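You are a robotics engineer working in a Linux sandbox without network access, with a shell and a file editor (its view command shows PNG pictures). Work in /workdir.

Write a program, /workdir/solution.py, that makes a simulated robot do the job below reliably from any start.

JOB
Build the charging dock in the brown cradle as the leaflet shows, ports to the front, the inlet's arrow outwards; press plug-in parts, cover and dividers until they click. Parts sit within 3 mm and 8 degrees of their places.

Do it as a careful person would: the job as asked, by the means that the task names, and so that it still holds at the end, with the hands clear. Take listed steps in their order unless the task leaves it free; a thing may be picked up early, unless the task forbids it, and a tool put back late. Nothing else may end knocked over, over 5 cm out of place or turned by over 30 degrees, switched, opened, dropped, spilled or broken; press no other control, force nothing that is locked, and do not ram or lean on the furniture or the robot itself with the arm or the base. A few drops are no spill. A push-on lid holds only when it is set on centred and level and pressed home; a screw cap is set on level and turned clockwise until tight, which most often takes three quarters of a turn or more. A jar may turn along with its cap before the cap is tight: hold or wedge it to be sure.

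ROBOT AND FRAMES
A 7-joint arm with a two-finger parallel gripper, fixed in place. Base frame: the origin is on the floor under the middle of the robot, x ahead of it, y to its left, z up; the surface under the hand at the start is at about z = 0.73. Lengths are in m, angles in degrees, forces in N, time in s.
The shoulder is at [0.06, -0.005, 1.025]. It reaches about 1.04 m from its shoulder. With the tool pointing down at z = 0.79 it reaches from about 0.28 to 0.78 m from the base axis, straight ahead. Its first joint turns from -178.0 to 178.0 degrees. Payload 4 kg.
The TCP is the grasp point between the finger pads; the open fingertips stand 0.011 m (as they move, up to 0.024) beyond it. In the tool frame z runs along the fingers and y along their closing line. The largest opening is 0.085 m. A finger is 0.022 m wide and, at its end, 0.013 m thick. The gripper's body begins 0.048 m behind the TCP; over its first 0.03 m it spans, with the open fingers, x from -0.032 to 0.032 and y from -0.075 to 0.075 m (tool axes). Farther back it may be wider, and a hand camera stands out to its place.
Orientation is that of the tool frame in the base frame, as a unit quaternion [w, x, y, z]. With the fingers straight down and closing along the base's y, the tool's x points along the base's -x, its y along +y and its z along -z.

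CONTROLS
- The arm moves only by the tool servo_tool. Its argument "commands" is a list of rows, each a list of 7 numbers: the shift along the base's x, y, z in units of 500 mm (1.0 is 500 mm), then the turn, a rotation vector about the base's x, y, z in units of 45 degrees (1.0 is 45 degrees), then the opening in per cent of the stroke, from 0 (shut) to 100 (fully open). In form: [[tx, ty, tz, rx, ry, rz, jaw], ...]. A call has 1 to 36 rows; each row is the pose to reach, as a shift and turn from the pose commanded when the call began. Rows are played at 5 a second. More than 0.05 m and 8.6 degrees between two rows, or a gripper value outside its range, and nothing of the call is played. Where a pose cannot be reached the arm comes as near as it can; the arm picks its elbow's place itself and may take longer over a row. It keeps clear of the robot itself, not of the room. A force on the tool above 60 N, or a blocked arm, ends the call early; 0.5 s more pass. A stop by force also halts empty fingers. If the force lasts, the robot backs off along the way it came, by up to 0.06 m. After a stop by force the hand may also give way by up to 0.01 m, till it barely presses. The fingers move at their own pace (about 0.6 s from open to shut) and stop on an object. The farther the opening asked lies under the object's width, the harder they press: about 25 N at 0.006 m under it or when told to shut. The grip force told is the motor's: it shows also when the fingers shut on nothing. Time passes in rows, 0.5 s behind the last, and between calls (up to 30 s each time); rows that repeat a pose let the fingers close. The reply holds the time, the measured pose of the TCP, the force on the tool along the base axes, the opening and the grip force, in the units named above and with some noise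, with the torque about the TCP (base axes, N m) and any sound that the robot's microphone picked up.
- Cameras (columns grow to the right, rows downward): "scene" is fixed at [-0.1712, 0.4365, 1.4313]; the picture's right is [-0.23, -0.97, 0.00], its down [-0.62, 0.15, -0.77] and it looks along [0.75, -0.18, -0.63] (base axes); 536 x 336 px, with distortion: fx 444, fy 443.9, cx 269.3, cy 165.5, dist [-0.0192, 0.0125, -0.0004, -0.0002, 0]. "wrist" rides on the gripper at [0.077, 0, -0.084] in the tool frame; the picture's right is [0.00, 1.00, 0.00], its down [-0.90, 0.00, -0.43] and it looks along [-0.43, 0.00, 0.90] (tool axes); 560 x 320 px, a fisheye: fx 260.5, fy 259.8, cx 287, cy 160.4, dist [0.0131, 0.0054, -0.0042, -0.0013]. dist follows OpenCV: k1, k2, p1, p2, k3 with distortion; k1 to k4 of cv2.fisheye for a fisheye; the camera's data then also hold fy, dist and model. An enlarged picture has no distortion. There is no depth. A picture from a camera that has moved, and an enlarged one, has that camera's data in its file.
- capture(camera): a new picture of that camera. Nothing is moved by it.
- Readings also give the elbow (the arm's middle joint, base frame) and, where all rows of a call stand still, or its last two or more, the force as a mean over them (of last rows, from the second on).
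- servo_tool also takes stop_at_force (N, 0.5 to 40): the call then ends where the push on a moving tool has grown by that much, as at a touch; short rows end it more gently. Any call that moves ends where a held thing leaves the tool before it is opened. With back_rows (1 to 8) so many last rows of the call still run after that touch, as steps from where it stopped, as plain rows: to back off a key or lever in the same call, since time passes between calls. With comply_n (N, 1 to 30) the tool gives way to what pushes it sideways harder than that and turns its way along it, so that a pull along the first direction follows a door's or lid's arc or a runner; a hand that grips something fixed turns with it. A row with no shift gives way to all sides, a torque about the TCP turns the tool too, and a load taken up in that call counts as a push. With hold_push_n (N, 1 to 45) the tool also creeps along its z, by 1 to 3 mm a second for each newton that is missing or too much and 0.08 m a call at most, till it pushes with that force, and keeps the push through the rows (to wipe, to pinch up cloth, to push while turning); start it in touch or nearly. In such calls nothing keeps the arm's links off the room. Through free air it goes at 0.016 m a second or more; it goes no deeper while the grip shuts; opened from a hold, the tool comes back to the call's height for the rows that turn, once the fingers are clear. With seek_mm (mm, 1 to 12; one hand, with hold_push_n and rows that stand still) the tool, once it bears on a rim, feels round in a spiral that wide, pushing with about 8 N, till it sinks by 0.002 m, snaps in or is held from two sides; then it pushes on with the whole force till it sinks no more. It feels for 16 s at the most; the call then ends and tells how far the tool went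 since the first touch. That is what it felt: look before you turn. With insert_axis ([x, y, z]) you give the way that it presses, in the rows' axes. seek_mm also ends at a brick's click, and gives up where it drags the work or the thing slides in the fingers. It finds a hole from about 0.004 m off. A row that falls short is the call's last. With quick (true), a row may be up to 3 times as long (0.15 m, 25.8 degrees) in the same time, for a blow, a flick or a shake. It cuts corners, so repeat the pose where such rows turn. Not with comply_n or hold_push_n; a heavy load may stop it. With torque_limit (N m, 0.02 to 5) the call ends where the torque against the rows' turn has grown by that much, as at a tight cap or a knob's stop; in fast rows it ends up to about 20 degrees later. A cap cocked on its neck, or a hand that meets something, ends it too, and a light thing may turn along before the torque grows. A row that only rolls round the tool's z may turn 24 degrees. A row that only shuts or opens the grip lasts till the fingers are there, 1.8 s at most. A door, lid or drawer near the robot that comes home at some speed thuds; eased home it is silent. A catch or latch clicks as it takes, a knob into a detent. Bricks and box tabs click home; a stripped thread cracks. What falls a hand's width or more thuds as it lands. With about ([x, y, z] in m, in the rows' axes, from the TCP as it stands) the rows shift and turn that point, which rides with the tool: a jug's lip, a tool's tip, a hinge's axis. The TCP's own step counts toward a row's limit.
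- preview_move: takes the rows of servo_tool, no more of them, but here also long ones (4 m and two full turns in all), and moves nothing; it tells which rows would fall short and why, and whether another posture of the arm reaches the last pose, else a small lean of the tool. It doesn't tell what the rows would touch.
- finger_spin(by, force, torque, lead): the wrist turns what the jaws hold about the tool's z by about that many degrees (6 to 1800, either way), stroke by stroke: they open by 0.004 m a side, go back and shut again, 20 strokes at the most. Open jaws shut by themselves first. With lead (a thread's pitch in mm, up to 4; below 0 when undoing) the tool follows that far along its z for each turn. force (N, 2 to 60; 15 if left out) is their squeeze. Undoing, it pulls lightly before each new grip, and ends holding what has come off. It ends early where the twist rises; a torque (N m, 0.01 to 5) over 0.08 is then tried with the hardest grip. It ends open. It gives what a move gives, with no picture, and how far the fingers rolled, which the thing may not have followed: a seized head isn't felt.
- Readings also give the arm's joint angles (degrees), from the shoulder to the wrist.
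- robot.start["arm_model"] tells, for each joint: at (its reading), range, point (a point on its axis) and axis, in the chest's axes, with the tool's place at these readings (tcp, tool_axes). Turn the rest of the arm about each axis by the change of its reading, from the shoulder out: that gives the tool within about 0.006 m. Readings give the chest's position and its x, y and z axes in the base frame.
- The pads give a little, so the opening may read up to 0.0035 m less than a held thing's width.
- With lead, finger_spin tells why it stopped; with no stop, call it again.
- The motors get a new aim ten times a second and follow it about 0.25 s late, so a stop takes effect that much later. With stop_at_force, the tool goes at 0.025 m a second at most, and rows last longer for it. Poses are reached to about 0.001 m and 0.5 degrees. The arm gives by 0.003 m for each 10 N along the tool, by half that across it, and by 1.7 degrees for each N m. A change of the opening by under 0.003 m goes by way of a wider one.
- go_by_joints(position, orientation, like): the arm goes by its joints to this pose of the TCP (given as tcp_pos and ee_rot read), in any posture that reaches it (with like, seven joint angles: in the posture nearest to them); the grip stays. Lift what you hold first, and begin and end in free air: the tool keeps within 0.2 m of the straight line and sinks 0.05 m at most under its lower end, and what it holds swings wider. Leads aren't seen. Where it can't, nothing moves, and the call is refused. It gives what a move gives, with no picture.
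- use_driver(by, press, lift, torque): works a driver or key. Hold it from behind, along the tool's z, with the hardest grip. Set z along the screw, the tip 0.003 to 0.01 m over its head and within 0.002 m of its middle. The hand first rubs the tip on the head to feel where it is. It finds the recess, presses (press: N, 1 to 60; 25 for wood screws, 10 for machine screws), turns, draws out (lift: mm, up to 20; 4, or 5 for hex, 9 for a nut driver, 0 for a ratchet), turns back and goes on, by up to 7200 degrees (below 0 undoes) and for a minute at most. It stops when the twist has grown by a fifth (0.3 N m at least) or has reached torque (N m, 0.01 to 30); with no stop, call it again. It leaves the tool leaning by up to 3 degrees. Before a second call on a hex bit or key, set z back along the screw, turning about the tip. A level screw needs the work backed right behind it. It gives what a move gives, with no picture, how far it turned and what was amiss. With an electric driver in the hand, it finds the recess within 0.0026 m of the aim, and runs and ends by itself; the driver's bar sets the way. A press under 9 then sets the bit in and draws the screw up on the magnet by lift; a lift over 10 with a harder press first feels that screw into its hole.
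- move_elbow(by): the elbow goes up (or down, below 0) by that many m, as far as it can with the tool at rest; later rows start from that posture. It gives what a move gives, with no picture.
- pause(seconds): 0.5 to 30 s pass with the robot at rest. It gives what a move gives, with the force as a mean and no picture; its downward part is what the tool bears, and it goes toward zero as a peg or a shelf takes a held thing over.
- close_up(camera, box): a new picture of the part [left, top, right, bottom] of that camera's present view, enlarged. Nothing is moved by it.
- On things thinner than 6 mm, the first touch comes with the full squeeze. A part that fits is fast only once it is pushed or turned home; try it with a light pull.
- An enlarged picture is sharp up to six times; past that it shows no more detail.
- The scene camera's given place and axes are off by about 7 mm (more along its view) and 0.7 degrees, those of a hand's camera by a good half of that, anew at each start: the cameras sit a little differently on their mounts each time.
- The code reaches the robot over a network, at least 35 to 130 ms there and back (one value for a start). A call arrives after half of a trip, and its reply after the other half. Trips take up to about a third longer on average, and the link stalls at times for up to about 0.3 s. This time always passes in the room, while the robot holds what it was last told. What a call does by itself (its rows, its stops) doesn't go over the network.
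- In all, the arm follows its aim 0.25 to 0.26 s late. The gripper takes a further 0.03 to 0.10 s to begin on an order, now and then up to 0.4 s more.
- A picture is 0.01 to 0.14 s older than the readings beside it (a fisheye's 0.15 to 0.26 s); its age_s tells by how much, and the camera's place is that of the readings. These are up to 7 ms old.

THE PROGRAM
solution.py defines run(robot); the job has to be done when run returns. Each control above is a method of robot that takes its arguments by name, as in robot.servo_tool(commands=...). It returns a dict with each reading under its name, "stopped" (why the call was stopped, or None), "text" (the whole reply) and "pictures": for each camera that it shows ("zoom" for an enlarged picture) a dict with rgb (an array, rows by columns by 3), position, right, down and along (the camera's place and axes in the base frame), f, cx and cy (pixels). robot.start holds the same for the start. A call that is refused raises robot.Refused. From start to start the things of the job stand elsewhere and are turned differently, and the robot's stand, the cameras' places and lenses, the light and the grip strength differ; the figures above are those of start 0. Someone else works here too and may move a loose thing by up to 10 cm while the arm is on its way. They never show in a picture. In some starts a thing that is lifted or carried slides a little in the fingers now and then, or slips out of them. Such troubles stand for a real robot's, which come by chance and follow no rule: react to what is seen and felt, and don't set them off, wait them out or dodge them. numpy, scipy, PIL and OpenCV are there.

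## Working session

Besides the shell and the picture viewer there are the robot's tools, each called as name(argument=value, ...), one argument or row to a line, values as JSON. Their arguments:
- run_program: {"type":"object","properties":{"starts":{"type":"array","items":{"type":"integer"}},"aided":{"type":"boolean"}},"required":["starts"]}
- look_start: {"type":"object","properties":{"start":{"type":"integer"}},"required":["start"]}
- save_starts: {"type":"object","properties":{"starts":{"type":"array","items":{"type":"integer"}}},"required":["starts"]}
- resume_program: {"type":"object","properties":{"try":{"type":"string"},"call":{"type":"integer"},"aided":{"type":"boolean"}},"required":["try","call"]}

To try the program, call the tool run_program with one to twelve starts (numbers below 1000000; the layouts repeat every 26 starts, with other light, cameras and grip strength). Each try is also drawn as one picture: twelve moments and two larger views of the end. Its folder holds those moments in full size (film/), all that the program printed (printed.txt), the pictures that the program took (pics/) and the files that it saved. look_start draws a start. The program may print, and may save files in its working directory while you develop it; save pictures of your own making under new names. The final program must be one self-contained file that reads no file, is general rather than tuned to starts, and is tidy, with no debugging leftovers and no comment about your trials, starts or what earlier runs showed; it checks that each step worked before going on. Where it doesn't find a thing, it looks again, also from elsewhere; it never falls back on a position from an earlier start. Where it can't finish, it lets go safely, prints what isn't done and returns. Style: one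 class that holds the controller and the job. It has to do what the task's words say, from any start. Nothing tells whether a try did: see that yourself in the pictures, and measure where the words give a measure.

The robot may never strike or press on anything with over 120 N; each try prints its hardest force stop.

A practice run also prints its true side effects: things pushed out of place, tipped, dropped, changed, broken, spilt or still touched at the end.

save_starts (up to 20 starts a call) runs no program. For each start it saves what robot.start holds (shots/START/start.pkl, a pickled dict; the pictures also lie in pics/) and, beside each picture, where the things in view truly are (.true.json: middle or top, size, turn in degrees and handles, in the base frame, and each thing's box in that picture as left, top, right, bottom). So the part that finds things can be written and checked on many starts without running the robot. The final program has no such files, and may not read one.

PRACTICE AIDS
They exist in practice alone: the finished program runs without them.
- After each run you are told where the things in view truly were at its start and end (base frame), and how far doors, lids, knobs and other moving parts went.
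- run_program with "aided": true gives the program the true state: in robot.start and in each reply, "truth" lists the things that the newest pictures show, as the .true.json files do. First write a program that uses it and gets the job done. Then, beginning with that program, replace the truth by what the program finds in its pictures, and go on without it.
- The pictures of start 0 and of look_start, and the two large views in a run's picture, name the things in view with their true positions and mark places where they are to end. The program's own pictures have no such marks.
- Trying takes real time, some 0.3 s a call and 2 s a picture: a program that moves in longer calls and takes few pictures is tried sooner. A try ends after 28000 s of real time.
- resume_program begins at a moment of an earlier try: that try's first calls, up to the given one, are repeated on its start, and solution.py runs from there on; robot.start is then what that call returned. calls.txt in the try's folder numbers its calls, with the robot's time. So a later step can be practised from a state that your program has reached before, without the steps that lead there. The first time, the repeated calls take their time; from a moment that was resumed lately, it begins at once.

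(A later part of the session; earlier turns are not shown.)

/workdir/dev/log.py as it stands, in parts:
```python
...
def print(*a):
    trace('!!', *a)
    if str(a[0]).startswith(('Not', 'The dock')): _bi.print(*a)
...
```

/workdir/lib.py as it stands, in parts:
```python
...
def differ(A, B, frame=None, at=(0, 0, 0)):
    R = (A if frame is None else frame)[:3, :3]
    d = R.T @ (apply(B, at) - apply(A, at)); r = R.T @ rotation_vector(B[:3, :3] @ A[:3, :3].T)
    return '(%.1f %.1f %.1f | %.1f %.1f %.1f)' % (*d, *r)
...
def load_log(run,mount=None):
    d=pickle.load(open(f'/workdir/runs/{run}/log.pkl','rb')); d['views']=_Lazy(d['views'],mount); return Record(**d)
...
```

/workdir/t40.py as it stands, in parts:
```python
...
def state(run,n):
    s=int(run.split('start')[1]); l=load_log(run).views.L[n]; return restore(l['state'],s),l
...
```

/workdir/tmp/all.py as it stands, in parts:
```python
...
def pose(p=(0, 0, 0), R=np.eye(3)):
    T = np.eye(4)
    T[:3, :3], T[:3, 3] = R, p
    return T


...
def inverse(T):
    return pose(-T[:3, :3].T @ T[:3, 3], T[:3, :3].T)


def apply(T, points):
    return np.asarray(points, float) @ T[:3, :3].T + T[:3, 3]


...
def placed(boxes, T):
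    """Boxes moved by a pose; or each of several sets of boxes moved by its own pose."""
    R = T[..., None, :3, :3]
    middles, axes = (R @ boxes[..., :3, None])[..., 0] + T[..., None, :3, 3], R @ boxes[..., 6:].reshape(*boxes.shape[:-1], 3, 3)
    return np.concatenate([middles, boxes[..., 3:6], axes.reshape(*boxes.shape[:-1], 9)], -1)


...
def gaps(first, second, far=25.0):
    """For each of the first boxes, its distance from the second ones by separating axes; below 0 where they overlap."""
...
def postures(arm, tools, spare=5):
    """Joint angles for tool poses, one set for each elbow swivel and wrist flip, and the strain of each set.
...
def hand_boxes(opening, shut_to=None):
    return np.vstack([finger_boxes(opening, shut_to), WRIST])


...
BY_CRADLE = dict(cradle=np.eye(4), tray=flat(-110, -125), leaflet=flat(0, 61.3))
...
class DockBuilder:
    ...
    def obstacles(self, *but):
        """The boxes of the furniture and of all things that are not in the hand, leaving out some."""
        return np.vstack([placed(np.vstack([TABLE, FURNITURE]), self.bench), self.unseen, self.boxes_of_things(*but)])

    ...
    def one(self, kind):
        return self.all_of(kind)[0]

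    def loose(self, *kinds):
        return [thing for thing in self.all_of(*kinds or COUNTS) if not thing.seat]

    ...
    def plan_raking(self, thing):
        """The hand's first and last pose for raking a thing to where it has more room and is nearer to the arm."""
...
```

```bash
cd /workdir; sed -n 268,278p src/60_job.py; cat src/15_arm.py; cat lib.py; cat vt.py; cat brief.py; cat dev/log.py; ls runs | tail -12
```

```text
        return [thing for thing in self.all_of(*kinds or COUNTS) if not thing.seat]

    def seek(self, kind, count, views, area, *but, guesses=()):
        """Up to count things of a kind in views of an area, apart from the known ones; guesses are poses that they may be near."""
        level = ('cradle', 'tray') + ('case', 'cover') * (kind not in LARGE)
        bases = [t for t in self.things if t.pose is not None and (t.kind in level or t.seat) and not any(t is o for o in but)]
        ground = [placed(TABLE, self.bench)] + [placed(t.shape.boxes, t.pose) for t in bases]
        firm = ground[:1] + [boxes for t, boxes in zip(bases, ground[1:]) if t.kind in ('cradle', 'case')]
        seats = [s for s in STANDS + STEPS if s.host == 'tray' or self.one(s.host).seat] if kind in PLATES else []
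        slots = [[place.pose @ pose(R=turn(1, lean)) for lean in (0, -7, 7, -14, 14)] for place in self.places_for(seats, kind, False)
                 if gap(placed(SHAPES[kind].boxes, place.pose), self.boxes_of_things(*self.all_of(*LARGE, 'cradle'), *but)) > 0]


# ---------------------------------------------------------------- arm and hand

UPPER_ARM, FOREARM, WRIST_TO_TCP = 420.8, 314.3, 309.5
SWIVELS = np.array([0.0, 12, -12, 25, -25, 40, -40])
CAMERA_AXES = np.array([[0, 1, 0], [-0.9019, 0, -0.4319], [-0.4319, 0, 0.9019]]).T
CAMERA_ON_TOOL = pose((77, 0, -84), Rotation.from_matrix(CAMERA_AXES).as_matrix())
STROKE = 85.0


def turns(axis, degrees):
    """Rotation matrices about axis 0, 1 or 2, for an array of angles."""
    c, s = np.cos(np.radians(degrees)), np.sin(np.radians(degrees))
    i, j = (axis + 1) % 3, (axis + 2) % 3
    R = np.zeros(np.shape(degrees) + (3, 3))
    R[..., axis, axis], R[..., i, i], R[..., i, j], R[..., j, i], R[..., j, j] = 1, c, -s, s, c
    return R


def pointing(heading, pitch):
    """The tool's axes, with the camera behind it and the fingers pitched from straight down towards the heading."""
    return turn(2, heading) @ turn(1, -pitch) @ np.diag([-1.0, 1, -1])


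def tool_at(arm, q):
    """The tool's pose at these joint angles, leaving out the links' small sideways offsets."""
    upper = turn(2, q[0]) @ turn(1, q[1])
    lower = upper @ turn(2, -q[2]) @ turn(1, q[3])
    R = lower @ turn(2, -q[4]) @ turn(1, q[5]) @ turn(2, 180 - q[6])
    return pose(arm.shoulder + UPPER_ARM * upper[:, 2] + FOREARM * lower[:, 2] + WRIST_TO_TCP * R[:, 2], R)


def postures(arm, tools, spare=5):
    """Joint angles for tool poses, one set for each elbow swivel and wrist flip, and the strain of each set.

    The strain is infinite unless all joints have so many degrees to spare and the arm stays ahead of the camera's mast.
    """
    tools = np.reshape(tools, (-1, 4, 4))
    wrist = tools[:, :3, 3] - WRIST_TO_TCP * tools[:, :3, 2] - arm.shoulder
    reach = np.linalg.norm(wrist, axis=1)

    def angle(cosine):
        return np.degrees(np.arccos(np.clip(cosine, -1, 1)))

    def euler(R):
        return (np.degrees(np.arctan2(R[..., 1, 2], R[..., 0, 2])), angle(R[..., 2, 2]),
                -np.degrees(np.arctan2(R[..., 2, 1], -R[..., 2, 0])))

    elbow = angle((reach ** 2 - UPPER_ARM ** 2 - FOREARM ** 2) / (2 * UPPER_ARM * FOREARM))[:, None]
    inner = angle((UPPER_ARM ** 2 + reach ** 2 - FOREARM ** 2) / (2 * UPPER_ARM * reach))[:, None]
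    line = turns(2, np.degrees(np.arctan2(wrist[:, 1], wrist[:, 0]))) @ turns(1, angle(wrist[:, 2] / reach))
    upper = line[:, None] @ turns(2, SWIVELS) @ turns(1, -inner)
    hand = (upper @ turns(1, elbow)).swapaxes(-1, -2) @ tools[:, None, :3, :3] @ turn(2, 180)
    q = np.stack([*euler(upper), elbow + 0 * SWIVELS, *euler(hand)], -1) * (1, 1, 1, 1, -1, 1, 1)
    q = np.concatenate([q, wrapped(q * (1, 1, 1, 1, 1, -1, 1) + (0, 0, 0, 0, 180, 0, 180))], 1)
    room = np.minimum(q - arm.limits[:, 0], arm.limits[:, 1] - q)
    room[..., 3] = np.minimum(q[..., 3] - 10, arm.limits[3, 1] - q[..., 3])
    ahead = np.tile(np.minimum(UPPER_ARM * upper[..., 0, 2], wrist[:, :1]), 2) + arm.shoulder[0]
    room = np.concatenate([room, np.abs(q[..., 5:6]) - 6, np.abs(q[..., 1:2]), 5 + ahead[..., None] / 4], -1)
    strain = np.maximum(20 - room, 0).sum(-1) / 15 + np.tile(np.abs(SWIVELS), 2) / 40 + np.abs(q[..., 4]) / 150
    fit = (room.min(-1) > spare) & (np.hypot(wrist[:, 0], wrist[:, 1]) > 205 + 5 * spare)[:, None]
    return q, np.where(fit, strain, np.inf)


def strain_of(arm, tools):
    """How hard it is to hold each pose; infinite where it is out of reach."""
    return postures(arm, tools)[1].min(1)


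def tip_of(opening):
    """How far the fingertips stand beyond the TCP."""
    return 24.2 - 57.15 + np.sqrt(57.15 ** 2 - (opening / 2 - 6.2) ** 2)


def span(x, y, z):
    """A box from its ranges."""
    return box(np.mean([x, y, z], 1), np.abs(np.diff([x, y, z])[:, 0]))


WRIST = np.vstack([span((-32, 32), (-40, 40), (-100, -48)), span((-45, 45), (-46, 46), (-360, -98)),
                   span((38, 99), (-18, 18), (-130, -84)), span((-55, -30), (-25, 25), (-123, -82)),
                   span((38, 80), (-48, 48), (-170, -135))])


def finger_boxes(opening, shut_to=None):
    """The room that the fingers and their links take while they go from one opening to a smaller one."""
    shut_to = opening if shut_to is None else shut_to
    a, b, tip, back = shut_to / 2, opening / 2, max(tip_of(shut_to), tip_of(opening)), tip_of(opening)
    links = span((-20, 20), (-63 - 0.3 * b, 63 + 0.3 * b), (-100, -42))
    return np.vstack([span((-wide, wide), (side * inner, side * outer), depth) for side in (-1, 1)
                      for wide, inner, outer, depth in ((11, a, b + 8, (tip - 6, tip)), (11, a, b + 13.5, (back - 38, tip - 5)),
                                                        (20, a, b + 33, (back - 50, tip - 38)),
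                                                        (14, a + 25, b + 37, (back - 50, tip - 29)),
                                                        (20, a, 50 + 0.6 * b, (-48, tip - 46)))] + [links])


def hand_boxes(opening, shut_to=None):
    return np.vstack([finger_boxes(opening, shut_to), WRIST])


def camera_of(picture):
    axes = np.array([picture['right'], picture['down'], picture['along']]).T
    return pose(1000 * np.array(picture['position']), Rotation.from_matrix(axes).as_matrix())


def outlook(point, heading, slant, distance, up):
    """The tool's pose for looking at a point, so that it lies some degrees above the picture's middle."""
    R = pointing(heading, slant + up - np.degrees(np.arccos(CAMERA_ON_TOOL[2, 2])))
    return pose(point - distance * pointing(heading, slant)[:, 2] - R @ CAMERA_ON_TOOL[:3, 3], R)


def drawn_back(tools):
    """The tool's poses with its fingers just clear of what they would grip."""
    return tools @ flat(0, 0, -28)


def hovering(tools):
    """The tool's poses from which it goes to a grip."""
    return flat(0, 0, 18) @ drawn_back(tools)
import pickle,json,glob,time,sys,os
open('/workdir/tmp/all.py','w').write(''.join(open(_f).read() for _f in sorted(glob.glob('/workdir/src/*.py'))))
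exec(compile(open('/workdir/tmp/all.py').read(),'/workdir/tmp/all.py','exec'))
def trace(*a): print(*a)
def differ(A, B, frame=None, at=(0, 0, 0)):
    R = (A if frame is None else frame)[:3, :3]
    d = R.T @ (apply(B, at) - apply(A, at)); r = R.T @ rotation_vector(B[:3, :3] @ A[:3, :3].T)
    return '(%.1f %.1f %.1f | %.1f %.1f %.1f)' % (*d, *r)
from mont import mont
np.set_printoptions(suppress=True,linewidth=170,precision=2)
def true_cradle(s):
    w=[x for x in json.load(open(f'/workdir/shots/{s%26}/pics/000_scene.true.json'))['things'] if x['name']=='insulating wall'][0]
    return flat(w['centre'][0]*1000,w['centre'][1]*1000,730,w['yaw'])@flat(204.35,100.9)
class _Lazy:
    def __init__(s,L,mount): s.L=L; s.mount=mount
    def __len__(s): return len(s.L)
    def __getitem__(s,i):
        if isinstance(i,slice): return [s[k] for k in range(len(s.L))[i]]
        l=s.L[i]; rgb=cv2.imdecode(l['png'],1); v=make_view(rgb,l['tool']@(l['mount'] if s.mount is None else s.mount),l['f'],*l['middle'],l['distance'],l['hand'])
        v.rgb=rgb; v.tool=l['tool']; v.log=l; v.number=i; return v
def load_log(run,mount=None):
    d=pickle.load(open(f'/workdir/runs/{run}/log.pkl','rb')); d['views']=_Lazy(d['views'],mount); return Record(**d)
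def draw(v,items=(),text=None,mask=False):
    im=v.rgb[:,:,::-1].copy()
    if mask: im[v.covered>0,2]=150
    for sh,T in items:
        for p in outline(sh,T,v).pixels: cv2.circle(im,tuple(int(round(c*16)) for c in p),14,(0,255,255),-1,cv2.LINE_AA,4)
    if text: cv2.putText(im,str(text),(4,18),0,0.6,(255,0,255),2)
    return im

def restore(state,s=0):
    st=pickle.load(open(f'/workdir/shots/{s}/start.pkl','rb')); b=DockBuilder(Record(start=st)); d=pickle.loads(state)
    vars(b).update(d); b.things=[Record(**dict({"laid":False,"last":None,"searches":0,**t},shape=SHAPES[t['kind']],seat=t['seat'] and STEPS[t['seat']-1])) for t in d['things']]
    b.held=None if d['held'] is None else b.things[d['held']]
    return b

def yaw_of(T): return np.degrees(np.arctan2(T[1, 0], T[0, 0]))
# views by time: vt.py cols scale RUN:t,t,t ... (the last view up to each time)
from lib import *
ims=[]
for a in sys.argv[3:]:
    run,nums=a.split(':'); run=run if '_' in run else os.environ.get('B','024')+'_start'+run; d=load_log(run); ts=np.array([l['t'] for l in d.views.L])
    for t in map(float,nums.split(',')):
        n=int(np.searchsorted(ts,t+0.6)-1); v=d.views[n]; nxt=d.views.L[min(n+1,len(ts)-1)]
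        items=[(SHAPES[k],T) for k,T in v.log.get('items') or []]
        if not items: items=[(SHAPES[k],T) for k,T,s in nxt['things'] if T is not None and k not in('leaflet','cradle') and np.linalg.norm(apply(T,SHAPES[k].middle)-v.log['point'])<45]
        if os.environ.get('PLAIN'): items=[]
        ims.append(cv2.resize(draw(v,items,run.split('start')[1]+':%d t%d'%(n,t)),(512,512)))
mont(ims,'tmp/a.png',int(sys.argv[1]),float(sys.argv[2]))
import sys,re
run=sys.argv[1]; t0=float(sys.argv[2]); t1=float(sys.argv[3]) if len(sys.argv)>3 else 1e9
for l in open(f'runs/{run}/trace.txt'):
    try: t=float(l.split()[0])
    except: print(l[:200],end=''); continue
    if not t0<=t<=t1 or re.search(r' (slide|refit|tray 0\.|hover|calibrated)',l) and not re.search(r'SLID|verdict 0\.[0-5]',l): continue
    l=re.sub(r'; the commanded pose.*|the arm was stopped on its way: | real \d+| off \(.*| margins|  #| servo| at| F \d(?= )','',l.rstrip()).replace('is not where it was; looking round.','gone')
    print(re.sub(' +',' ',l)[:130])


import pickle, time, re as _re, traceback as _tb, builtins as _bi
np.set_printoptions(suppress=True, linewidth=200, precision=2)
_LOG, _VIEWS, _T0, _B, _STATES = [], [], time.time(), [], {}
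_TRACE = open('trace.txt', 'w')
_NAMES = {'dock case':'case','main board':'board','mains inlet':'inlet','insulating wall':'wall','small fan':'fan','fuse carrier':'fuse','heat sink':'sink','blue port module':'blue','orange port module':'orange','dock cover':'cover','teal divider':'divider'}
def trace(*a):
    _bi.print('%4.0f' % (_B[0].reply['t'] if _B else 0), *a, file=_TRACE, flush=True)
def print(*a):
    trace('!!', *a)
    if str(a[0]).startswith(('Not', 'The dock')): _bi.print(*a)
def differ(A, B, frame=None, at=(0, 0, 0)):
    R = (A if frame is None else frame)[:3, :3]
    d = R.T @ (apply(B, at) - apply(A, at)); r = R.T @ rotation_vector(B[:3, :3] @ A[:3, :3].T)
    return '(%.1f %.1f %.1f | %.1f %.1f %.1f)' % (*d, *r)
def true_slide(kind, T, tool):
    c = apply(T, SHAPES[kind].middle)
    xs = [x for x in _WRAP.truth or () if _NAMES.get(x['name']) == kind]
    if not xs: return None
    x = min(xs, key=lambda x: np.linalg.norm(np.array(x['centre']) * 1000 - c)); e = tool[:3, :3].T @ (np.array(x['centre']) * 1000 - c)
    if np.linalg.norm(e) > 30: return None
    return '%s tilt %d%s' % (e.round(1), x['tilt'], ' SLID' if np.linalg.norm(e) > 1.8 or abs(x['tilt'] - tilt_of(T)) > 3.5 else '')
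_snap = DockBuilder.snap
_make_view = make_view
def make_view(rgb, *a, **k):
    v = _make_view(rgb, *a, **k); v.hand = a[5] if len(a) > 5 else NO_BOXES
    return v
def _flush():
    if _VIEWS: _LOG[-1]['items'] = getattr(_VIEWS.pop(), 'items', None)
def _snap2(self, point, size):
    _flush()
    v = _snap(self, point, size)
    _LOG.append(dict(png=cv2.imencode('.jpg', v.rgb, [cv2.IMWRITE_JPEG_QUALITY, 95, cv2.IMWRITE_JPEG_SAMPLING_FACTOR, cv2.IMWRITE_JPEG_SAMPLING_FACTOR_444])[1], tool=v.tool, mount=self.mount, f=v.f, middle=v.middle, distance=v.distance, hand=v.hand,
                     width=self.width, point=point, size=size, joints=self.joints, t=self.reply['t'], truth=_WRAP.truth, call=_WRAP.n, state=_state(self),
                     things=[(t.kind, t.pose, bool(t.seat)) for t in self.things], held=self.held and (self.held.kind, self.held.in_hand)))
    v.number = len(_LOG) - 1; _VIEWS.append(v)
    return v
DockBuilder.snap = _snap2
_fit_part = DockBuilder.fit_part
def _fit_part2(self, step):
    n = [step is s for s in STEPS].index(True)
    trace('=== step', n, step.kind, 'call', _WRAP.n, 'real %.0f' % (time.time() - _T0))
    _STATES[_WRAP.n] = _state(self)
    if _LOG: _save()
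    return _fit_part(self, step)
DockBuilder.fit_part = _fit_part2
_persist = DockBuilder.persist
def _persist2(self, task, *a, tries):
    def guarded(*a):
        try: return task(*a)
        except (Trouble, self.robot.Refused): raise
        except Exception as e:
            trace('CRASH', _tb.format_exc()); raise Trouble(repr(e))
    return _persist(self, guarded, *a, tries=tries)
DockBuilder.persist = _persist2
def _save(**k):
    _flush()
    pickle.dump(dict(views=_LOG, states=_STATES, **k), open('log.pkl', 'wb'))
class _Wrap:
    """Counts calls and writes those in contact to the trace."""
    def __init__(s, robot): s.r = robot; s.start = robot.start; s.Refused = robot.Refused; s.n = 0; s.truth = None; s.texts = open('texts.txt', 'w')
    def __getattr__(s, name):
        def call(**k):
            r = getattr(s.r, name)(**k)
            s.n += 1
            s.truth = r.get('truth', s.truth)
            _bi.print('#%d' % s.n, name, {a: (len(b), np.round(np.multiply(b[-1], (500, 500, 500, 45, 45, 45, .85)), 1).tolist()) if a == 'commands' else b for a, b in k.items() if a not in ('box',)}, '\n', r.get('text'), file=s.texts, flush=True)
            goal = getattr(_B[0], 'goal', None) if _B else None
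            heard = _re.findall('heard: (.*)', r.get('text', ''))
            if 'tcp_pos' in r and name != 'close_up' and (r.get('stopped') or heard or 'short' in r['text'] or 'seek_mm' in k):
                d = goal is not None and (1000 * np.array(r['tcp_pos']) - goal[:3, 3]).round(1)
                why = (r.get('stopped') or '').split(': ', 1)[-1]
                trace('  #%d' % s.n, name[:5], *['%s%s' % (a[:4], b) for a, b in k.items() if a in ('stop_at_force', 'hold_push_n', 'seek_mm')], 'at', d, 'F %.0f' % np.linalg.norm(r['ft_force']), 'w %.1f' % (1000 * r['width']), 'touch' if 'as much as' in why else why[:70], *heard, 'SHORT' * ('short' in r['text']))
            return r
        return call
def _state(b):
    return pickle.dumps({k: v for k, v in dict(vars(b), held=b.held and [t is b.held for t in b.things].index(True), things=[dict(vars(t), shape=None, seat=t.seat and 1 + [t.seat is s for s in STEPS].index(True)) for t in b.things]).items() if k not in ('robot', 'reply', 'lens') and not callable(v)})
def _begin(robot):
    global _WRAP
    _WRAP = _Wrap(robot)
    if 'wrist' not in robot.start.get('pictures', {}):
        _WRAP.start = dict(_START, **{k: v for k, v in robot.start.items() if k != 'pictures'}, pictures=robot.capture(camera='wrist')['pictures'])
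    b = DockBuilder(_WRAP); _B.append(b)
    if 'STATE' in globals():
        import base64
        d = pickle.loads(base64.b64decode(STATE)); keep = {k: getattr(b, k) for k in ('tool', 'aim', 'joints', 'width')}
        blank = vars(b.things[0]); vars(b).update(d); vars(b).update(keep)
        b.things = [Record(**{**blank, **t, 'shape': SHAPES[t['kind']], 'seat': t['seat'] and STEPS[t['seat'] - 1]}) for t in d['things']]
        b.held = None if d['held'] is None else b.things[d['held']]
    return b
def run(robot):
    b = _begin(robot)
    try:
        if 'STATE' in globals():
            b.find_workplace = lambda: None
            _fit = b.fit_part
            b.fit_part = lambda step: None if any(t.seat is step for t in b.things) else _fit(step)
        b.build()
    except Exception:
        trace(_tb.format_exc()); _bi.print(_tb.format_exc()[-300:])
    import resource; trace('end real %.0f cpu %.0f MB %d' % (time.time() - _T0, time.process_time(), resource.getrusage(resource.RUSAGE_SELF).ru_maxrss // 1024))
    _save()
_START = {'arm_model': {'point': [[0.06, 0.0, -0.1284], [0.0598, -0.0054, 0.0], [0.1688, -0.0162, 0.1797], [0.2749, -0.0156, 0.3615], [0.4333, 0.1108, 0.3122], [0.5153, 0.1725, 0.2862], [0.5152, 0.1727, 0.1187]], 'range': [[-175.0, 175.0], [-126.0, 126.0], [-175.0, 175.0], [2.0, 145.0], [-175.0, 175.0], [-117.0, 117.0], [-175.0, 175.0]]}, 'chest position': [0.0001, 0.0002, 1.0247]}
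028_start15
029_start15
030_start20
030_start21
030_start22
030_start23
030_start24
030_start25
030_start28
030_start29
030_start31
030_start53
```

```bash
cd /workdir; for s in 22 24; do echo == $s; cut -c1-170 runs/030_start$s/printed.txt | head -60; done; ls runs/030_start22
```

```text
== 22
The dock is built.
== 24
Not fitted: blue, orange, cover, divider, divider, divider, divider
calls.txt
film
film.png
log.pkl
pics
printed.txt
solution.py
texts.txt
trace.txt
```

```bash
cd /workdir; grep -n '!!' runs/030_start2[0-39]/trace.txt | cut -c1-150; grep -c 'press on' runs/030_start*/trace.txt; grep -h 'end real' runs/030_start*/trace.txt; python3 brief.py 030_start24 1150 1420 | head -70
```

```text
runs/030_start20/trace.txt:262:1488 !! The dock is built.
runs/030_start21/trace.txt:255:1434 !! The dock is built.
runs/030_start22/trace.txt:132: 953 !! Trouble: the fuse could not be brought to its place
runs/030_start22/trace.txt:152:1223 !! Trouble: the fuse could not be brought to its place
runs/030_start22/trace.txt:172:1490 !! Trouble: the fuse could not be brought to its place
runs/030_start22/trace.txt:192:1754 !! Trouble: the fuse could not be brought to its place
runs/030_start22/trace.txt:212:2020 !! Trouble: the fuse could not be brought to its place
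runs/030_start22/trace.txt:217:2084 !! The fuse is not where it was; looking round.
runs/030_start22/trace.txt:222:2184 !! The fuse is not where it was; looking round.
runs/030_start22/trace.txt:270:2571 !! Trouble: the arm was stopped on its way: the held thing left the tool; the commanded pose is now the measured o
runs/030_start22/trace.txt:272:2572 !! The blue has slipped out.
runs/030_start22/trace.txt:337:3002 !! Trouble: the arm was stopped on its way: the held thing left the tool; the commanded pose is now the measured o
runs/030_start22/trace.txt:339:3003 !! The blue has slipped out.
runs/030_start22/trace.txt:445:3589 !! The dock is built.
runs/030_start23/trace.txt:246:1429 !! The dock is built.
runs/030_start29/trace.txt:75: 455 !! Trouble: the arm was stopped on its way: the held thing left the tool; the commanded pose is now the measured on
runs/030_start29/trace.txt:77: 456 !! The wall has slipped out.
runs/030_start29/trace.txt:306:1768 !! The dock is built.
runs/030_start20/trace.txt:0
runs/030_start21/trace.txt:0
runs/030_start22/trace.txt:0
runs/030_start23/trace.txt:3
runs/030_start24/trace.txt:0
runs/030_start25/trace.txt:0
runs/030_start28/trace.txt:0
runs/030_start29/trace.txt:4
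runs/030_start31/trace.txt:0
runs/030_start53/trace.txt:1
1488 end real 2534 cpu 339 MB 259
1434 end real 2287 cpu 242 MB 259
3589 end real 4956 cpu 784 MB 268
1429 end real 2529 cpu 353 MB 278
4020 end real 6928 cpu 2420 MB 335
2815 end real 4593 cpu 1641 MB 251
3056 end real 5266 cpu 720 MB 259
1768 end real 2972 cpu 409 MB 236
1352 end real 2565 cpu 431 MB 278
3300 end real 4373 cpu 751 MB 271
1152 after blue (0.2 -0.5 0.0 | -0.0 0.0 -0.5) 0.81 0.87 lead 0.00 view 93
1152 === step 11 blue call 566
1162 inspect blue 0.91 lead 0.30
1162 plan blue > tray cost 20.9 w 18.0 [1.7 6. ] tilts 15 75
1191 gripped blue width 18.0 for 18.0
1202 586 go_by False w 0.0 thud
1207 587 go_by False w 0.0 the held thing left the tool
1209 !! Trouble: the held thing left the tool
1209 === step 11 blue call 588
1210 !! The blue has slipped out.
1230 found blue 0.25 [-414. -122. 15.] [-0.04 0.26 -0.96]
1290 found blue 0.69 [-48. -17. 32.] [-0.99 0.15 0.01]
1324 inspect blue 0.63 lead 0.03
1339 inspect blue 0.70 lead -0.07
1364 inspect blue 0.67 lead 0.07
1375 inspect blue 0.67 lead 0.06
1375 plan blue > None cost 36.0 w 2.4 [1.7 6. ] tilts 2 0
1414 hover blue verdict 0.00 change (0.1 -0.3 0.0 | -0.0 -0.0 0.4) view 119
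1414 !! Trouble: the blue has moved
1414 === step 11 blue call 661
```

```bash
cd /workdir; python3 brief.py 030_start22 680 2260 | cut -c1-150 | awk 'NR<40 || NR>95'; grep -n -A3 'press on' runs/030_start23/trace.txt runs/030_start29/trace.txt | cut -c1-170 | head -50; grep -A6 -E '^#58[3-7] ' runs/030_start24/texts.txt | cut -c1-260 | head -60
```

```text
 706 351 stop4 False w 0.1 touch
 727 inspect fuse 0.87 lead -0.00
 727 rake fuse [340. 861. 767.] [253. 811. 767.] [ 0.63 0.46 -0.63]
 755 366 stop4 False w 0.0 touch
 776 inspect fuse 0.88 lead -0.00
 776 rake fuse [340. 861. 768.] [253. 811. 768.] [ 0.63 0.46 -0.63]
 804 381 stop4 False w 0.1 touch
 825 inspect fuse 0.87 lead 0.00
 825 rake fuse [340. 861. 768.] [253. 811. 768.] [ 0.63 0.46 -0.63]
 852 396 stop4 False w 0.0 touch
 873 inspect fuse 0.87 lead 0.00
 873 rake fuse [340. 861. 767.] [253. 811. 767.] [ 0.63 0.46 -0.63]
 900 411 stop4 False w 0.0 touch
 921 inspect fuse 0.87 lead 0.00
 921 rake fuse [340. 861. 768.] [253. 811. 768.] [ 0.63 0.46 -0.63]
 946 426 stop4 False w 0.0 touch
 953 !! Trouble: the fuse could not be brought to its place
 953 === step 7 fuse call 429
 968 inspect fuse 0.87 lead 0.00
 968 rake fuse [340. 860. 768.] [253. 810. 768.] [ 0.63 0.46 -0.63]
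 994 442 stop4 False w 0.0 touch
1014 inspect fuse 0.86 lead -0.00
1014 rake fuse [340. 861. 767.] [253. 811. 767.] [ 0.63 0.46 -0.63]
1039 457 stop4 False w 0.0 touch
1059 inspect fuse 0.87 lead -0.00
1059 rake fuse [340. 861. 767.] [253. 811. 767.] [ 0.63 0.46 -0.63]
1083 472 stop4 False w 0.0 touch
1104 inspect fuse 0.86 lead 0.00
1104 rake fuse [340. 861. 767.] [253. 811. 767.] [ 0.63 0.46 -0.63]
1128 487 stop4 False w 0.0 touch
1149 inspect fuse 0.85 lead 0.00
1149 rake fuse [340. 861. 768.] [253. 811. 768.] [ 0.63 0.46 -0.63]
1172 502 stop4 False w 0.0 touch
1193 inspect fuse 0.87 lead 0.00
1193 rake fuse [340. 861. 767.] [253. 811. 767.] [ 0.63 0.46 -0.63]
1216 517 stop4 False w 0.1 touch
1223 !! Trouble: the fuse could not be brought to its place
1223 === step 7 fuse call 520
1237 inspect fuse 0.87 lead -0.00
2013 790 stop4 False w 0.0 touch
2020 !! Trouble: the fuse could not be brought to its place
2020 === step 7 fuse call 793
2035 inspect fuse 0.85 lead 0.00
2035 rake fuse [323. 860. 761.] [252. 789. 761.] [ 0.48 0.52 -0.71]
2084 inspect fuse 0.28
2084 !! The fuse gone
2116 found fuse 0.78 [-271. 111. 6.] [-0.05 1. -0.07]
2125 inspect fuse 0.88 lead 0.00
2125 rake fuse [312. 843. 762.] [241. 772. 762.] [ 0.35 0.45 -0.82]
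2184 inspect fuse 0.00
2184 !! The fuse gone
2208 found fuse 0.72 [-272. 108. 6.] [ 0.05 -1. -0.03]
2224 inspect fuse 0.90 lead -0.00
2224 rake fuse [301. 850. 760.] [251. 764. 760.] [ 0.38 0.43 -0.82]
2245 873 stop8 False w 0.0 touch
runs/030_start23/trace.txt:135: 772 press on orange 0.5 [270   0]
runs/030_start23/trace.txt-136- 787 === step 10 blue call 417 real 1660
runs/030_start23/trace.txt-137- 798 inspect blue 0.88 lead 0.25
runs/030_start23/trace.txt-138- 798 plan blue > None  cost 20.9 w 18.0 margins [6. 6.] tilts 0 0
--
runs/030_start23/trace.txt:202:1219 press on cover 0.4 [0 0]
runs/030_start23/trace.txt-203-1224   #636 servo stop8 at False F 1 w 0.1 touch 
runs/030_start23/trace.txt-204-1229 === step 14 divider call 638 real 2284
runs/030_start23/trace.txt-205-1242 inspect divider 0.84 lead 0.00
--
runs/030_start23/trace.txt:224:1319 press on divider 0.4 [0 0]
runs/030_start23/trace.txt-225-1328   #702 servo stop8 at False F 1 w 0.0 touch 
runs/030_start23/trace.txt-226-1334 === step 16 divider call 704 real 2415
runs/030_start23/trace.txt-227-1345 inspect divider 0.89 lead 0.00
--
runs/030_start29/trace.txt:177:1082 press on orange 0.5 [270   0]
runs/030_start29/trace.txt-178-1097 === step 10 blue call 553 real 2085
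runs/030_start29/trace.txt-179-1106 inspect blue 0.85 lead 0.21
runs/030_start29/trace.txt-180-1106 plan blue > tray  cost 13.5 w 18.0 margins [6. 6.] tilts 15 75
--
runs/030_start29/trace.txt:259:1549 press on cover 0.4 [0 0]
runs/030_start29/trace.txt-260-1553   #807 servo stop8 at False F 1 w 0.0 touch 
runs/030_start29/trace.txt-261-1559 === step 14 divider call 809 real 2700
runs/030_start29/trace.txt-262-1572 inspect divider 0.81 lead 0.00
--
runs/030_start29/trace.txt:282:1646 press on divider 0.4 [0 0]
runs/030_start29/trace.txt-283-1655   #872 servo stop8 at False F 1 w 0.0 touch snap 
runs/030_start29/trace.txt:284:1661 press on divider 0.4 [0 0]
runs/030_start29/trace.txt-285-1665   #878 servo stop8 at False F 2 w 0.0 touch 
runs/030_start29/trace.txt-286-1671 === step 16 divider call 880 real 2842
runs/030_start29/trace.txt-287-1687 inspect divider 0.84 lead 0.00
#583 servo_tool {'commands': (4, [0.0, 0.0, 27.0, 0.0, 0.0, 0.0, 0.0])} 
 t: 1193.7
tcp_pos: [0.6206, 0.2695, 0.8117]
ee_rot: [-0.063, 0.876, -0.464, -0.113]
ft_force: [0.4, 0.3, -0.3]
moment: [-0.01, -0.02, -0.02]
width: 0.018
--
#584 go_by_joints {'position': [0.4680977861533243, 0.21760773243247736, 0.9592216310972747], 'orientation': [-0.06160695228100552, 0.8769882439198712, -0.4629417423391908, -0.1130537334940363], 'like': [18.3, 27.6, -0.4, 88.7, -15.2, 68.3, -68.1]} 
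 t: 1197.2
tcp_pos: [0.4677, 0.2176, 0.9599]
ee_rot: [-0.063, 0.876, -0.464, -0.113]
ft_force: [-0.1, -0.2, -0.2]
moment: [0.01, 0.02, 0.0]
width: 0.018
--
#585 go_by_joints {'position': [0.4053220568050649, 0.49016655891046423, 0.8682416120325126], 'orientation': [-0.29993182504744226, 0.9214739001632103, -0.16819881897172267, 0.18065411409162546], 'like': [57.85566032381527, 34.406040311865425, -0.2, 114.85, -3
 t: 1202.1
tcp_pos: [0.4054, 0.49, 0.8683]
ee_rot: [-0.299, 0.922, -0.169, 0.178]
ft_force: [0.0, 0.3, -0.2]
moment: [-0.01, 0.0, 0.02]
width: 0.018
--
#586 go_by_joints {'position': [0.2349462977953916, 0.4909454354874267, 1.028434411684514], 'orientation': [-0.3872643558665851, 0.6838594013120572, 0.17461580760247908, 0.5931879614824358], 'like': [97.41132064763053, 41.212080623730856, 0.0, 141.0, -49.97621
 t: 1207.1
tcp_pos: [0.2346, 0.4914, 1.0288]
ee_rot: [-0.385, 0.685, 0.173, 0.594]
ft_force: [0.1, 0.3, -0.8]
moment: [-0.02, -0.01, 0.0]
width: 0.0
--
#587 go_by_joints {'position': [0.23783865309970117, 0.46870993161856245, 0.7983739032984266], 'orientation': [-0.2330057488277028, 0.732875457138477, 0.3035772933384198, 0.5625324100055293], 'like': [97.41132064763053, 71.21208062373086, 0.0, 135.017718886414
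 t: 1208.1
tcp_pos: [0.2346, 0.4912, 1.0273]
ee_rot: [-0.386, 0.685, 0.173, 0.593]
ft_force: [0.5, 0.8, 0.1]
moment: [0.0, 0.03, 0.02]
width: 0.0
```

View /workdir/runs/030_start24/film.png

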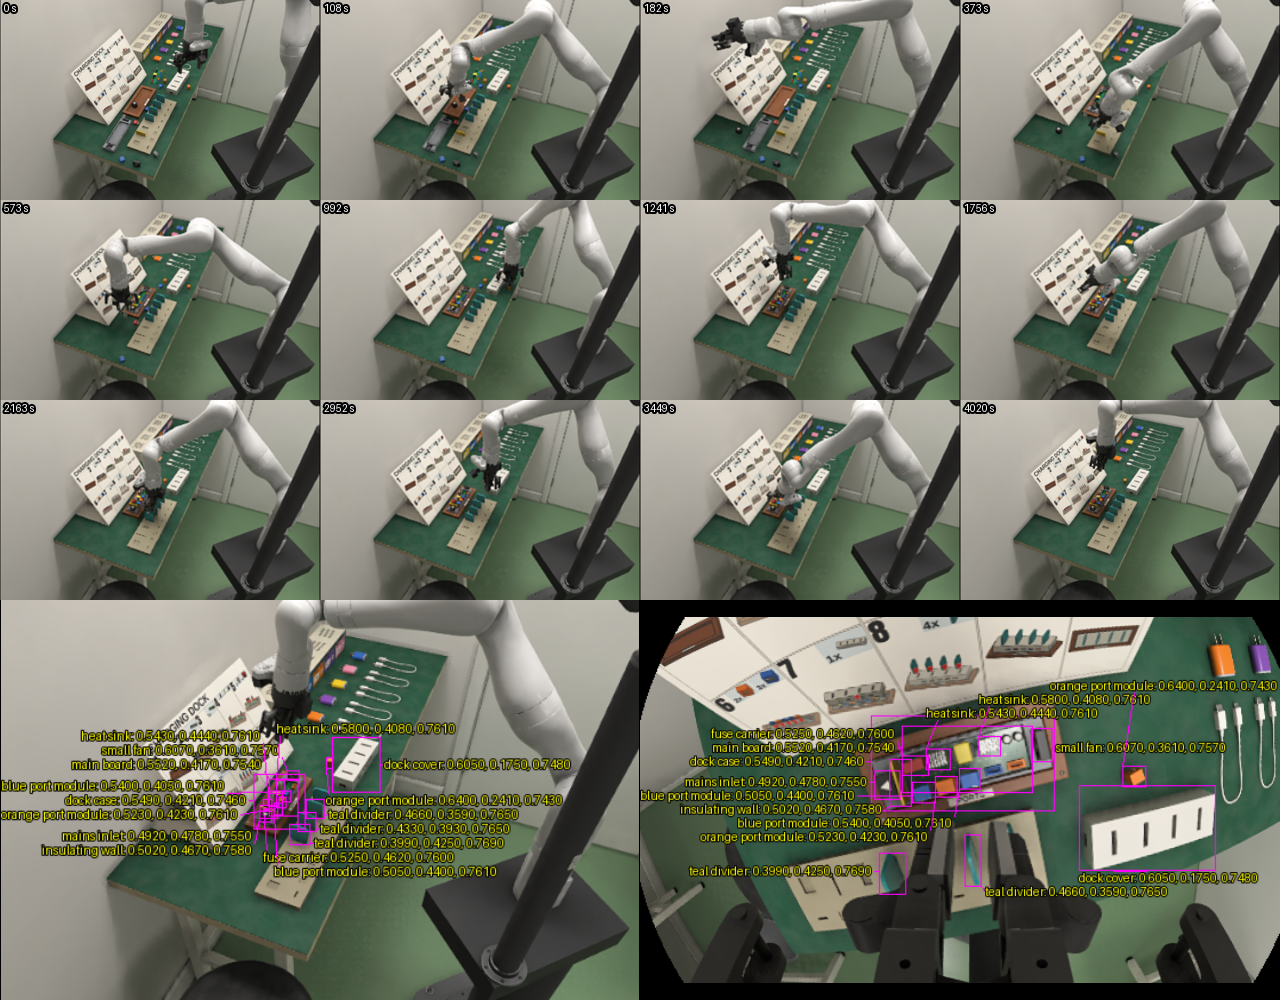

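```bash
cd /workdir; grep -A12 -E '^#36[3-7] ' runs/030_start22/texts.txt | grep -vE '^(ee_rot|moment|width|gripper|chest|--)' | cut -c1-230 | head -50; echo; grep -A12 -E '^#52[2-4] ' runs/030_start53/texts.txt | grep -vE '^(ee_rot|moment|width|gripper|chest|--)' | cut -c1-230 | head -30; python3 brief.py 030_start22 2224 2400 | head -30
```

```text
#363 go_by_joints {'position': [0.18776440317363552, 0.9220809859682358, 0.9575194171065357], 'orientation': [-0.2551898618809888, 0.5181871202651351, 0.6305834042188233, 0.5183867408685224], 'like': [84.34090809737268, 61.9947960
 t: 745.0
tcp_pos: [0.1878, 0.9223, 0.9568]
ft_force: [0.1, -0.2, 0.0]
joint angles: [84.3, 62.1, -0.6, 58.9, -34.2, -13.7, 55.9]
elbow: [0.1024, 0.3687, 1.225]
#364 go_by_joints {'position': [0.2533919300638149, 0.8111650259209576, 0.8273309362606737], 'orientation': [-0.39154271548262776, 0.788525774803025, -0.43736375368589986, 0.18339670494738672], 'like': [90.18181619474535, 69.48959
 t: 749.8
tcp_pos: [0.2536, 0.8115, 0.8269]
ft_force: [-0.3, -0.6, 0.8]
joint angles: [88.9, 69.6, -3.4, 49.4, -113.9, -46.7, -9.6]
elbow: [0.0731, 0.391, 1.1726]
#365 servo_tool {'commands': (22, [86.6, 50.0, -30.0, -0.2, -0.1, -0.0, 0.0]), 'stop_at_force': 4} 
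 t: 754.9
tcp_pos: [0.3404, 0.8606, 0.7969]
ft_force: [0.4, -0.6, 0.4]
joint angles: [81.8, 85.4, -11.1, 17.7, -119.1, -50.9, 13.4]
elbow: [0.1261, 0.4148, 1.0599]
joints allow a turn about the tool's z of: [190.0, -160.0]
#366 servo_tool {'commands': (7, [0.0, 0.0, -30.0, -0.0, 0.0, 0.0, 0.0]), 'stop_at_force': 4} 
 t: 756.8
tcp_pos: [0.3403, 0.8612, 0.7782]
ft_force: [-0.5, 0.6, 0.1]
joint angles: [81.9, 87.6, -11.5, 15.9, -118.4, -50.6, 13.1]
elbow: [0.1258, 0.4136, 1.0427]
joints allow a turn about the tool's z of: [190.0, -160.0]
#367 servo_tool {'commands': (4, [0.0, 0.0, 30.0, 0.0, 0.0, 0.0, 0.0])} 
 t: 758.2
tcp_pos: [0.3397, 0.8612, 0.8077]
ft_force: [-0.1, -1.2, -0.7]
joint angles: [81.6, 84.6, -12.4, 17.7, -118.3, -51.6, 14.0]
elbow: [0.1259, 0.4121, 1.0639]
joints allow a turn about the tool's z of: [190.0, -160.0]

#522 go_by_joints {'position': [0.8673650975395166, 0.028355114483634102, 0.8186327189501794], 'orientation': [0.3450286035764739, 0.8569251822320347, 0.3448735876781124, 0.1664232654789876], 'like': [15.256473663774253, 68.018952
 t: 1048.0
tcp_pos: [0.8674, 0.0281, 0.8192]
ft_force: [-0.2, 0.6, 0.2]
joint angles: [15.5, 67.9, 1.0, 49.6, 51.7, 48.0, -2.6]
elbow: [0.4349, 0.0998, 1.1844]
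#523 servo_tool {'commands': (22, [70.7, -70.7, -30.0, -0.1, 0.0, -0.1, 0.0]), 'stop_at_force': 4} 
 t: 1053.0
tcp_pos: [0.9381, -0.0422, 0.7878]
ft_force: [-0.3, -0.2, 0.7]
joint angles: [7.7, 83.0, -3.6, 20.0, 46.7, 53.9, 15.9]
elbow: [0.477, 0.0487, 1.0768]
joints allow a turn about the tool's z of: [190.0, -160.0]
#524 servo_tool {'commands': (7, [0.0, 0.0, -30.0, -0.0, 0.0, -0.0, 0.0]), 'stop_at_force': 4} 
 t: 1055.0
tcp_pos: [0.9377, -0.0417, 0.7661]
ft_force: [-1.3, 0.5, 0.8]
joint angles: [7.8, 84.9, -3.0, 19.3, 46.6, 52.9, 15.0]
elbow: [0.4771, 0.0522, 1.0627]
joints allow a turn about the tool's z of: [190.0, -160.0]
2224 inspect fuse 0.90 lead -0.00
2224 rake fuse [301. 850. 760.] [251. 764. 760.] [ 0.38 0.43 -0.82]
2245 873 stop8 False w 0.0 touch
2267 inspect fuse 0.85 lead -0.00
2267 plan fuse > None cost 25.3 w 19.0 [6. 6.] tilts 16 15
2303 gripped fuse width 18.7 for 19.0
2316 899 stop3 [ 0. -0.2 0.4] w 18.7 touch
2318 put fuse (0.1 0.4 0.1 | 0.1 0.0 0.0)
2331 inspect fuse 0.91 lead 0.00
2331 plan fuse > tray cost 16.6 w 22.0 [1.7 6. ] tilts 44 45
2347 gripped fuse width 21.9 for 22.0
2365 925 stop3 [-0.1 0.8 9.1] w 21.9 touch
2368 928 stop3 [-0.9 1.5 9.2] w 21.9 touch
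2372 931 stop3 [ 0.7 -0.6 3.5] w 21.9 touch
2375 put fuse (0.1 0.8 3.5 | -0.1 -0.1 0.2)
2394 inspect fuse 0.90 lead 0.00
2394 plan fuse > board cost 2.0 w 11.0 [6. 6.] tilts 1 0
```

```bash
cd /workdir; cat t40.py; cat src/10_geom.py | sed -n 1,143p
```

```text
from lib import *
def chain(b,th,label):
    step=[x for x in STEPS if x.kind==th.kind and not any(t.seat is x for t in b.things)][0]; Bi=inverse(b.bench); out=[]
    th.failed=[]
    for k in range(5):
        t0=time.time(); m=b.next_move(th,b.places_for([step],th.kind,th.kind in EITHER_WAY))
        if m is None:
            s=b.plan_raking(th); out.append('None; rake %s'%(s and (apply(Bi,s[0][:3,3]).round(),apply(Bi,s[1][:3,3]).round(),s[0][:3,2].round(2)),))
            if s: th.pose=shifted(th.pose,s[1][:3,3]-s[0][:3,3]); th.laid=False; continue
            break
        out.append('%s%s c%.1f w%.0f t%.0f/%.0f m%s %.0fs'%('rough '*m.rough,m.place.seat and m.place.seat.host,m.cost,m.width,*(180-tilt_of(T@m.grip) for T in (th.pose,m.place.pose)),np.array(m.margins),time.time()-t0))
        th.pose=m.place.pose; th.laid=m.place.seat is None
        if not m.place.steady and th.kind in PLATES and abs(th.pose[2,0])<0.8:
            out[-1]='TIP '+out[-1]; th.pose=bedded(th.shape,shifted(levelled(th.shape,pose(th.pose[:3,3],rotation(30*np.sign(th.pose[2,0])*unit(np.cross(th.pose[:3,0],(0,0,1))))@th.pose[:3,:3])),(0,0,0)),b.obstacles(th)); th.pose[2,3]=b.bench[2,3]+th.shape.size[0]/2
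        if not m.place.steady and th.kind in LARGE: out[-1]='left %.0f '%tilt_of(th.pose)+out[-1]; break
        if m.place.seat is step: break
    print(label,' > '.join(out),flush=True)
def state(run,n):
    s=int(run.split('start')[1]); l=load_log(run).views.L[n]; return restore(l['state'],s),l
if __name__=='__main__':
  for run,n,kind in (('023_start7',76,'fuse'),('023_start10',94,'blue')):
    b,l=state(run,n)
    th=min([t for t in b.loose(kind) if t.pose is not None],key=lambda t:np.linalg.norm(apply(t.pose,t.shape.middle)-l['point']))
    chain(b,th,run+kind)
  rng=np.random.default_rng(0)
  for run,n,kind in (('023_start11',200,'divider'),('023_start9',30,'wall'),('023_start7',30,'wall'),('023_start4',190,'divider')):
    for k in range(4):
        b,l=state(run,n); th=b.loose(kind)[0]; b.held=None
        while True:
            x,y=rng.uniform(-300,250),rng.uniform(-200,40); z=14*(abs(x+110)<145 and abs(y+125)<30)
            th.pose=b.bench@flat(x,y,z,rng.uniform(0,360))@resting(th.shape,FACES_DOWN[3+k%2])
            if gap(placed(th.shape.boxes,shifted(th.pose,(0,0,1))),b.obstacles(th))>0.5: break
        chain(b,th,'%s %s %.0f %.0f %.0f:'%(run[4:],kind,x,y,z))
import functools
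import itertools
from types import SimpleNamespace as Record

import cv2
import numpy as np
from scipy import ndimage
from scipy.spatial.transform import Rotation

cv2.setNumThreads(1)


# ---------------------------------------------------------------- geometry

def turn(axis, degrees):
    """Rotation matrix about axis 0, 1 or 2."""
    c, s = np.cos(np.radians(degrees)), np.sin(np.radians(degrees))
    i, j = (axis + 1) % 3, (axis + 2) % 3
    R = np.eye(3)
    R[i, i], R[i, j], R[j, i], R[j, j] = c, -s, s, c
    return R


def pose(p=(0, 0, 0), R=np.eye(3)):
    T = np.eye(4)
    T[:3, :3], T[:3, 3] = R, p
    return T


def flat(x, y, z=0.0, yaw=0.0):
    """A level pose."""
    return pose((x, y, z), turn(2, yaw))


def inverse(T):
    return pose(-T[:3, :3].T @ T[:3, 3], T[:3, :3].T)


def apply(T, points):
    return np.asarray(points, float) @ T[:3, :3].T + T[:3, 3]


def shifted(T, d):
    return pose(T[:3, 3] + d, T[:3, :3])


def rotation(vector):
    """Rotation matrix of a rotation vector in degrees."""
    return Rotation.from_rotvec(vector, degrees=True).as_matrix()


def rotation_vector(R):
    return Rotation.from_matrix(R).as_rotvec(degrees=True)


def angle_between(A, B):
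    return np.degrees(np.arccos(np.clip((np.sum(A[:3, :3] * B[:3, :3]) - 1) / 2, -1, 1)))


def tilt_of(T):
    return np.degrees(np.arccos(np.clip(T[2, 2], -1, 1)))


def wrapped(degrees):
    return (degrees + 180) % 360 - 180


def dot(a, b):
    return np.einsum('...i,...i', a, b)


def length(v):
    return np.sqrt(dot(v, v))


def unit(v):
    return v / np.maximum(length(v), 1e-9)[..., None]


# A set of boxes is an array of rows: middle (3), half sizes (3), axes (3 x 3, row by row).

SIGNS = np.array(list(itertools.product((-1.0, 1.0), repeat=3)))
NO_BOXES = np.zeros((0, 15))


def box(middle, size, R=np.eye(3)):
    return np.concatenate([middle, np.divide(size, 2), np.ravel(R)])[None]


def placed(boxes, T):
    """Boxes moved by a pose; or each of several sets of boxes moved by its own pose."""
    R = T[..., None, :3, :3]
    middles, axes = (R @ boxes[..., :3, None])[..., 0] + T[..., None, :3, 3], R @ boxes[..., 6:].reshape(*boxes.shape[:-1], 3, 3)
    return np.concatenate([middles, boxes[..., 3:6], axes.reshape(*boxes.shape[:-1], 9)], -1)


def grown(boxes, by):
    return np.hstack([boxes[:, :3], boxes[:, 3:6] + by, boxes[:, 6:]])


def corners(boxes):
    axes = boxes[:, 6:].reshape(-1, 3, 3)
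    return boxes[:, None, :3] + (SIGNS * boxes[:, None, 3:6]) @ axes.transpose(0, 2, 1)


def gaps(first, second, far=25.0):
    """For each of the first boxes, its distance from the second ones by separating axes; below 0 where they overlap."""
    least = np.full(len(first), float(far))
    spans = [(np.abs(b[:, 6:].reshape(-1, 3, 3)) @ b[:, 3:6, None])[..., 0] for b in (first, second)]
    for other, reach in zip(second, spans[1]):
        near = np.nonzero((np.abs(first[:, :3] - other[:3]) - spans[0] - reach).max(1) < least)[0]
        if len(near):
            A, B = first[near, 6:].reshape(-1, 3, 3).transpose(0, 2, 1), other[6:].reshape(3, 3).T
            across = np.cross(A[:, :, None], B).reshape(-1, 9, 3)
            across = np.where(np.linalg.norm(across, axis=2, keepdims=True) > 0.05, unit(across), A[:, :1])
            axes = np.concatenate([A, np.broadcast_to(B, A.shape), across], 1)
            room = (np.abs(axes @ (first[near, :3] - other[:3])[..., None])
                    - np.abs(axes @ A.transpose(0, 2, 1)) @ first[near, 3:6, None] - np.abs(axes @ B.T) @ other[3:6, None])
            least[near] = np.minimum(least[near], room.max((1, 2)))
    return least


def gap(first, second, far=25.0):
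    """The least distance between two sets of boxes."""
    return gaps(*sorted((first, second), key=len, reverse=True), far).min(initial=far)


def hidden(points, eye, boxes):
    """Which points have one of the boxes between them and the eye."""
    if not len(points):
        return np.zeros(0, bool)
    axes = boxes[:, 6:].reshape(-1, 3, 3)
    start = np.einsum('bi,bij->jb', eye - boxes[:, :3], axes)[..., None]

    def crossed(these, ends, margin):
        way, half = axes[these].transpose(2, 0, 1) @ (ends - eye).T + 1e-9, boxes[these, 3:6].T[..., None] + margin
        a, b = (-half - start[:, these]) / way, (half - start[:, these]) / way
        enter, leave = np.minimum(a, b).max(0), np.maximum(a, b).min(0)
        return (enter < leave) & (enter < 1) & (leave > 0)

    middle = points.mean(0, keepdims=True)
    near = crossed(slice(None), middle, length(points - middle).max())[:, 0]
    return crossed(near, points, 0).any(0)
```

```bash
cd /workdir; grep -A16 -E '^#366 ' runs/030_start22/texts.txt | cut -c1-300; cat > t62.py <<'E'
from t40 import *
for run,t,p,q in (('030_start22',727,(340.3,861.2,778.2),None),('030_start53',1030,(937.7,-41.7,766.1),None)):
    d=load_log(run); ts=np.array([l['t'] for l in d.views.L]); n=int(np.searchsorted(ts,t+0.6)-1)
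    b,l=state(run,n); Bi=inverse(b.bench)
    th=min([t for t in b.loose() if t.pose is not None],key=lambda t:np.linalg.norm(apply(t.pose,t.shape.middle)-l['point']))
    s=b.plan_raking(th)
    print(run,n,th.kind,apply(Bi@th.pose,th.shape.middle),th.pose[2,:3],'start',apply(Bi,s[0][:3,3]),Bi[:3,:3]@s[0][:3,2],'x',Bi[:3,:3]@s[0][:3,0],'y',Bi[:3,:3]@s[0][:3,1])
    T=pose(p,s[0][:3,:3]); H=placed(hand_boxes(0),T)
    print(gaps(H,b.obstacles(),60).round())
    print('leaflet',differ(b.bench@BY_CRADLE['leaflet'],b.one('leaflet').pose), b.bench[:3,3])
    print(postures(b.arm,s[0])[1].min(), postures(b.arm,s[0])[0][0,postures(b.arm,s[0])[1].argmin()])
E
python3 t62.py; ls runs/030_start22/film runs/030_start53/film
```

```text
#366 servo_tool {'commands': (7, [0.0, 0.0, -30.0, -0.0, 0.0, 0.0, 0.0]), 'stop_at_force': 4} 
 t: 756.8
tcp_pos: [0.3403, 0.8612, 0.7782]
ee_rot: [-0.388, 0.79, -0.437, 0.184]
ft_force: [-0.5, 0.6, 0.1]
moment: [-0.01, 0.01, -0.02]
width: 0.0
gripper_force: 28.4
joint angles: [81.9, 87.6, -11.5, 15.9, -118.4, -50.6, 13.1]
elbow: [0.1258, 0.4136, 1.0427]
joints allow a turn about the tool's z of: [190.0, -160.0]
chest position: [0.0, -0.0, 1.0248]
chest axes: [[1.0, 0.0, 0.0], [0.0, 1.0, 0.0], [0.0, 0.0, 1.0]]
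stopped in row 7: the force on the tool changed by as much as was asked; the commanded pose now lies on the row's line, as far along as the tool got
#367 servo_tool {'commands': (4, [0.0, 0.0, 30.0, 0.0, 0.0, 0.0, 0.0])} 
 t: 758.2
tcp_pos: [0.3397, 0.8612, 0.8077]
runs/030_start22/film:
00_0s.png
01_54s.png
02_150s.png
03_342s.png
04_523s.png
05_836s.png
06_1157s.png
07_1434s.png
08_1765s.png
09_2418s.png
10_2978s.png
11_3589s.png

runs/030_start53/film:
00_0s.png
01_59s.png
02_146s.png
03_319s.png
04_510s.png
05_787s.png
06_1082s.png
07_1340s.png
08_1653s.png
09_2260s.png
10_2781s.png
11_3300s.pngTraceback (most recent call last):
  File "/workdir/t62.py", line 4, in <module>
    b,l=state(run,n); Bi=inverse(b.bench)
        ~~~~~^^^^^^^
  File "/workdir/t40.py", line 19, in state
    s=int(run.split('start')[1]); l=load_log(run).views.L[n]; return restore(l['state'],s),l
                                                                     ~~~~~~~^^^^^^^^^^^^^^
  File "/workdir/lib.py", line 32, in restore
    st=pickle.load(open(f'/workdir/shots/{s}/start.pkl','rb')); b=DockBuilder(Record(start=st)); d=pickle.loads(state)
                   ~~~~^^^^^^^^^^^^^^^^^^^^^^^^^^^^^^^^^^^^^^
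FileNotFoundError: [Errno 2] No such file or directory: '/workdir/shots/22/start.pkl'
```

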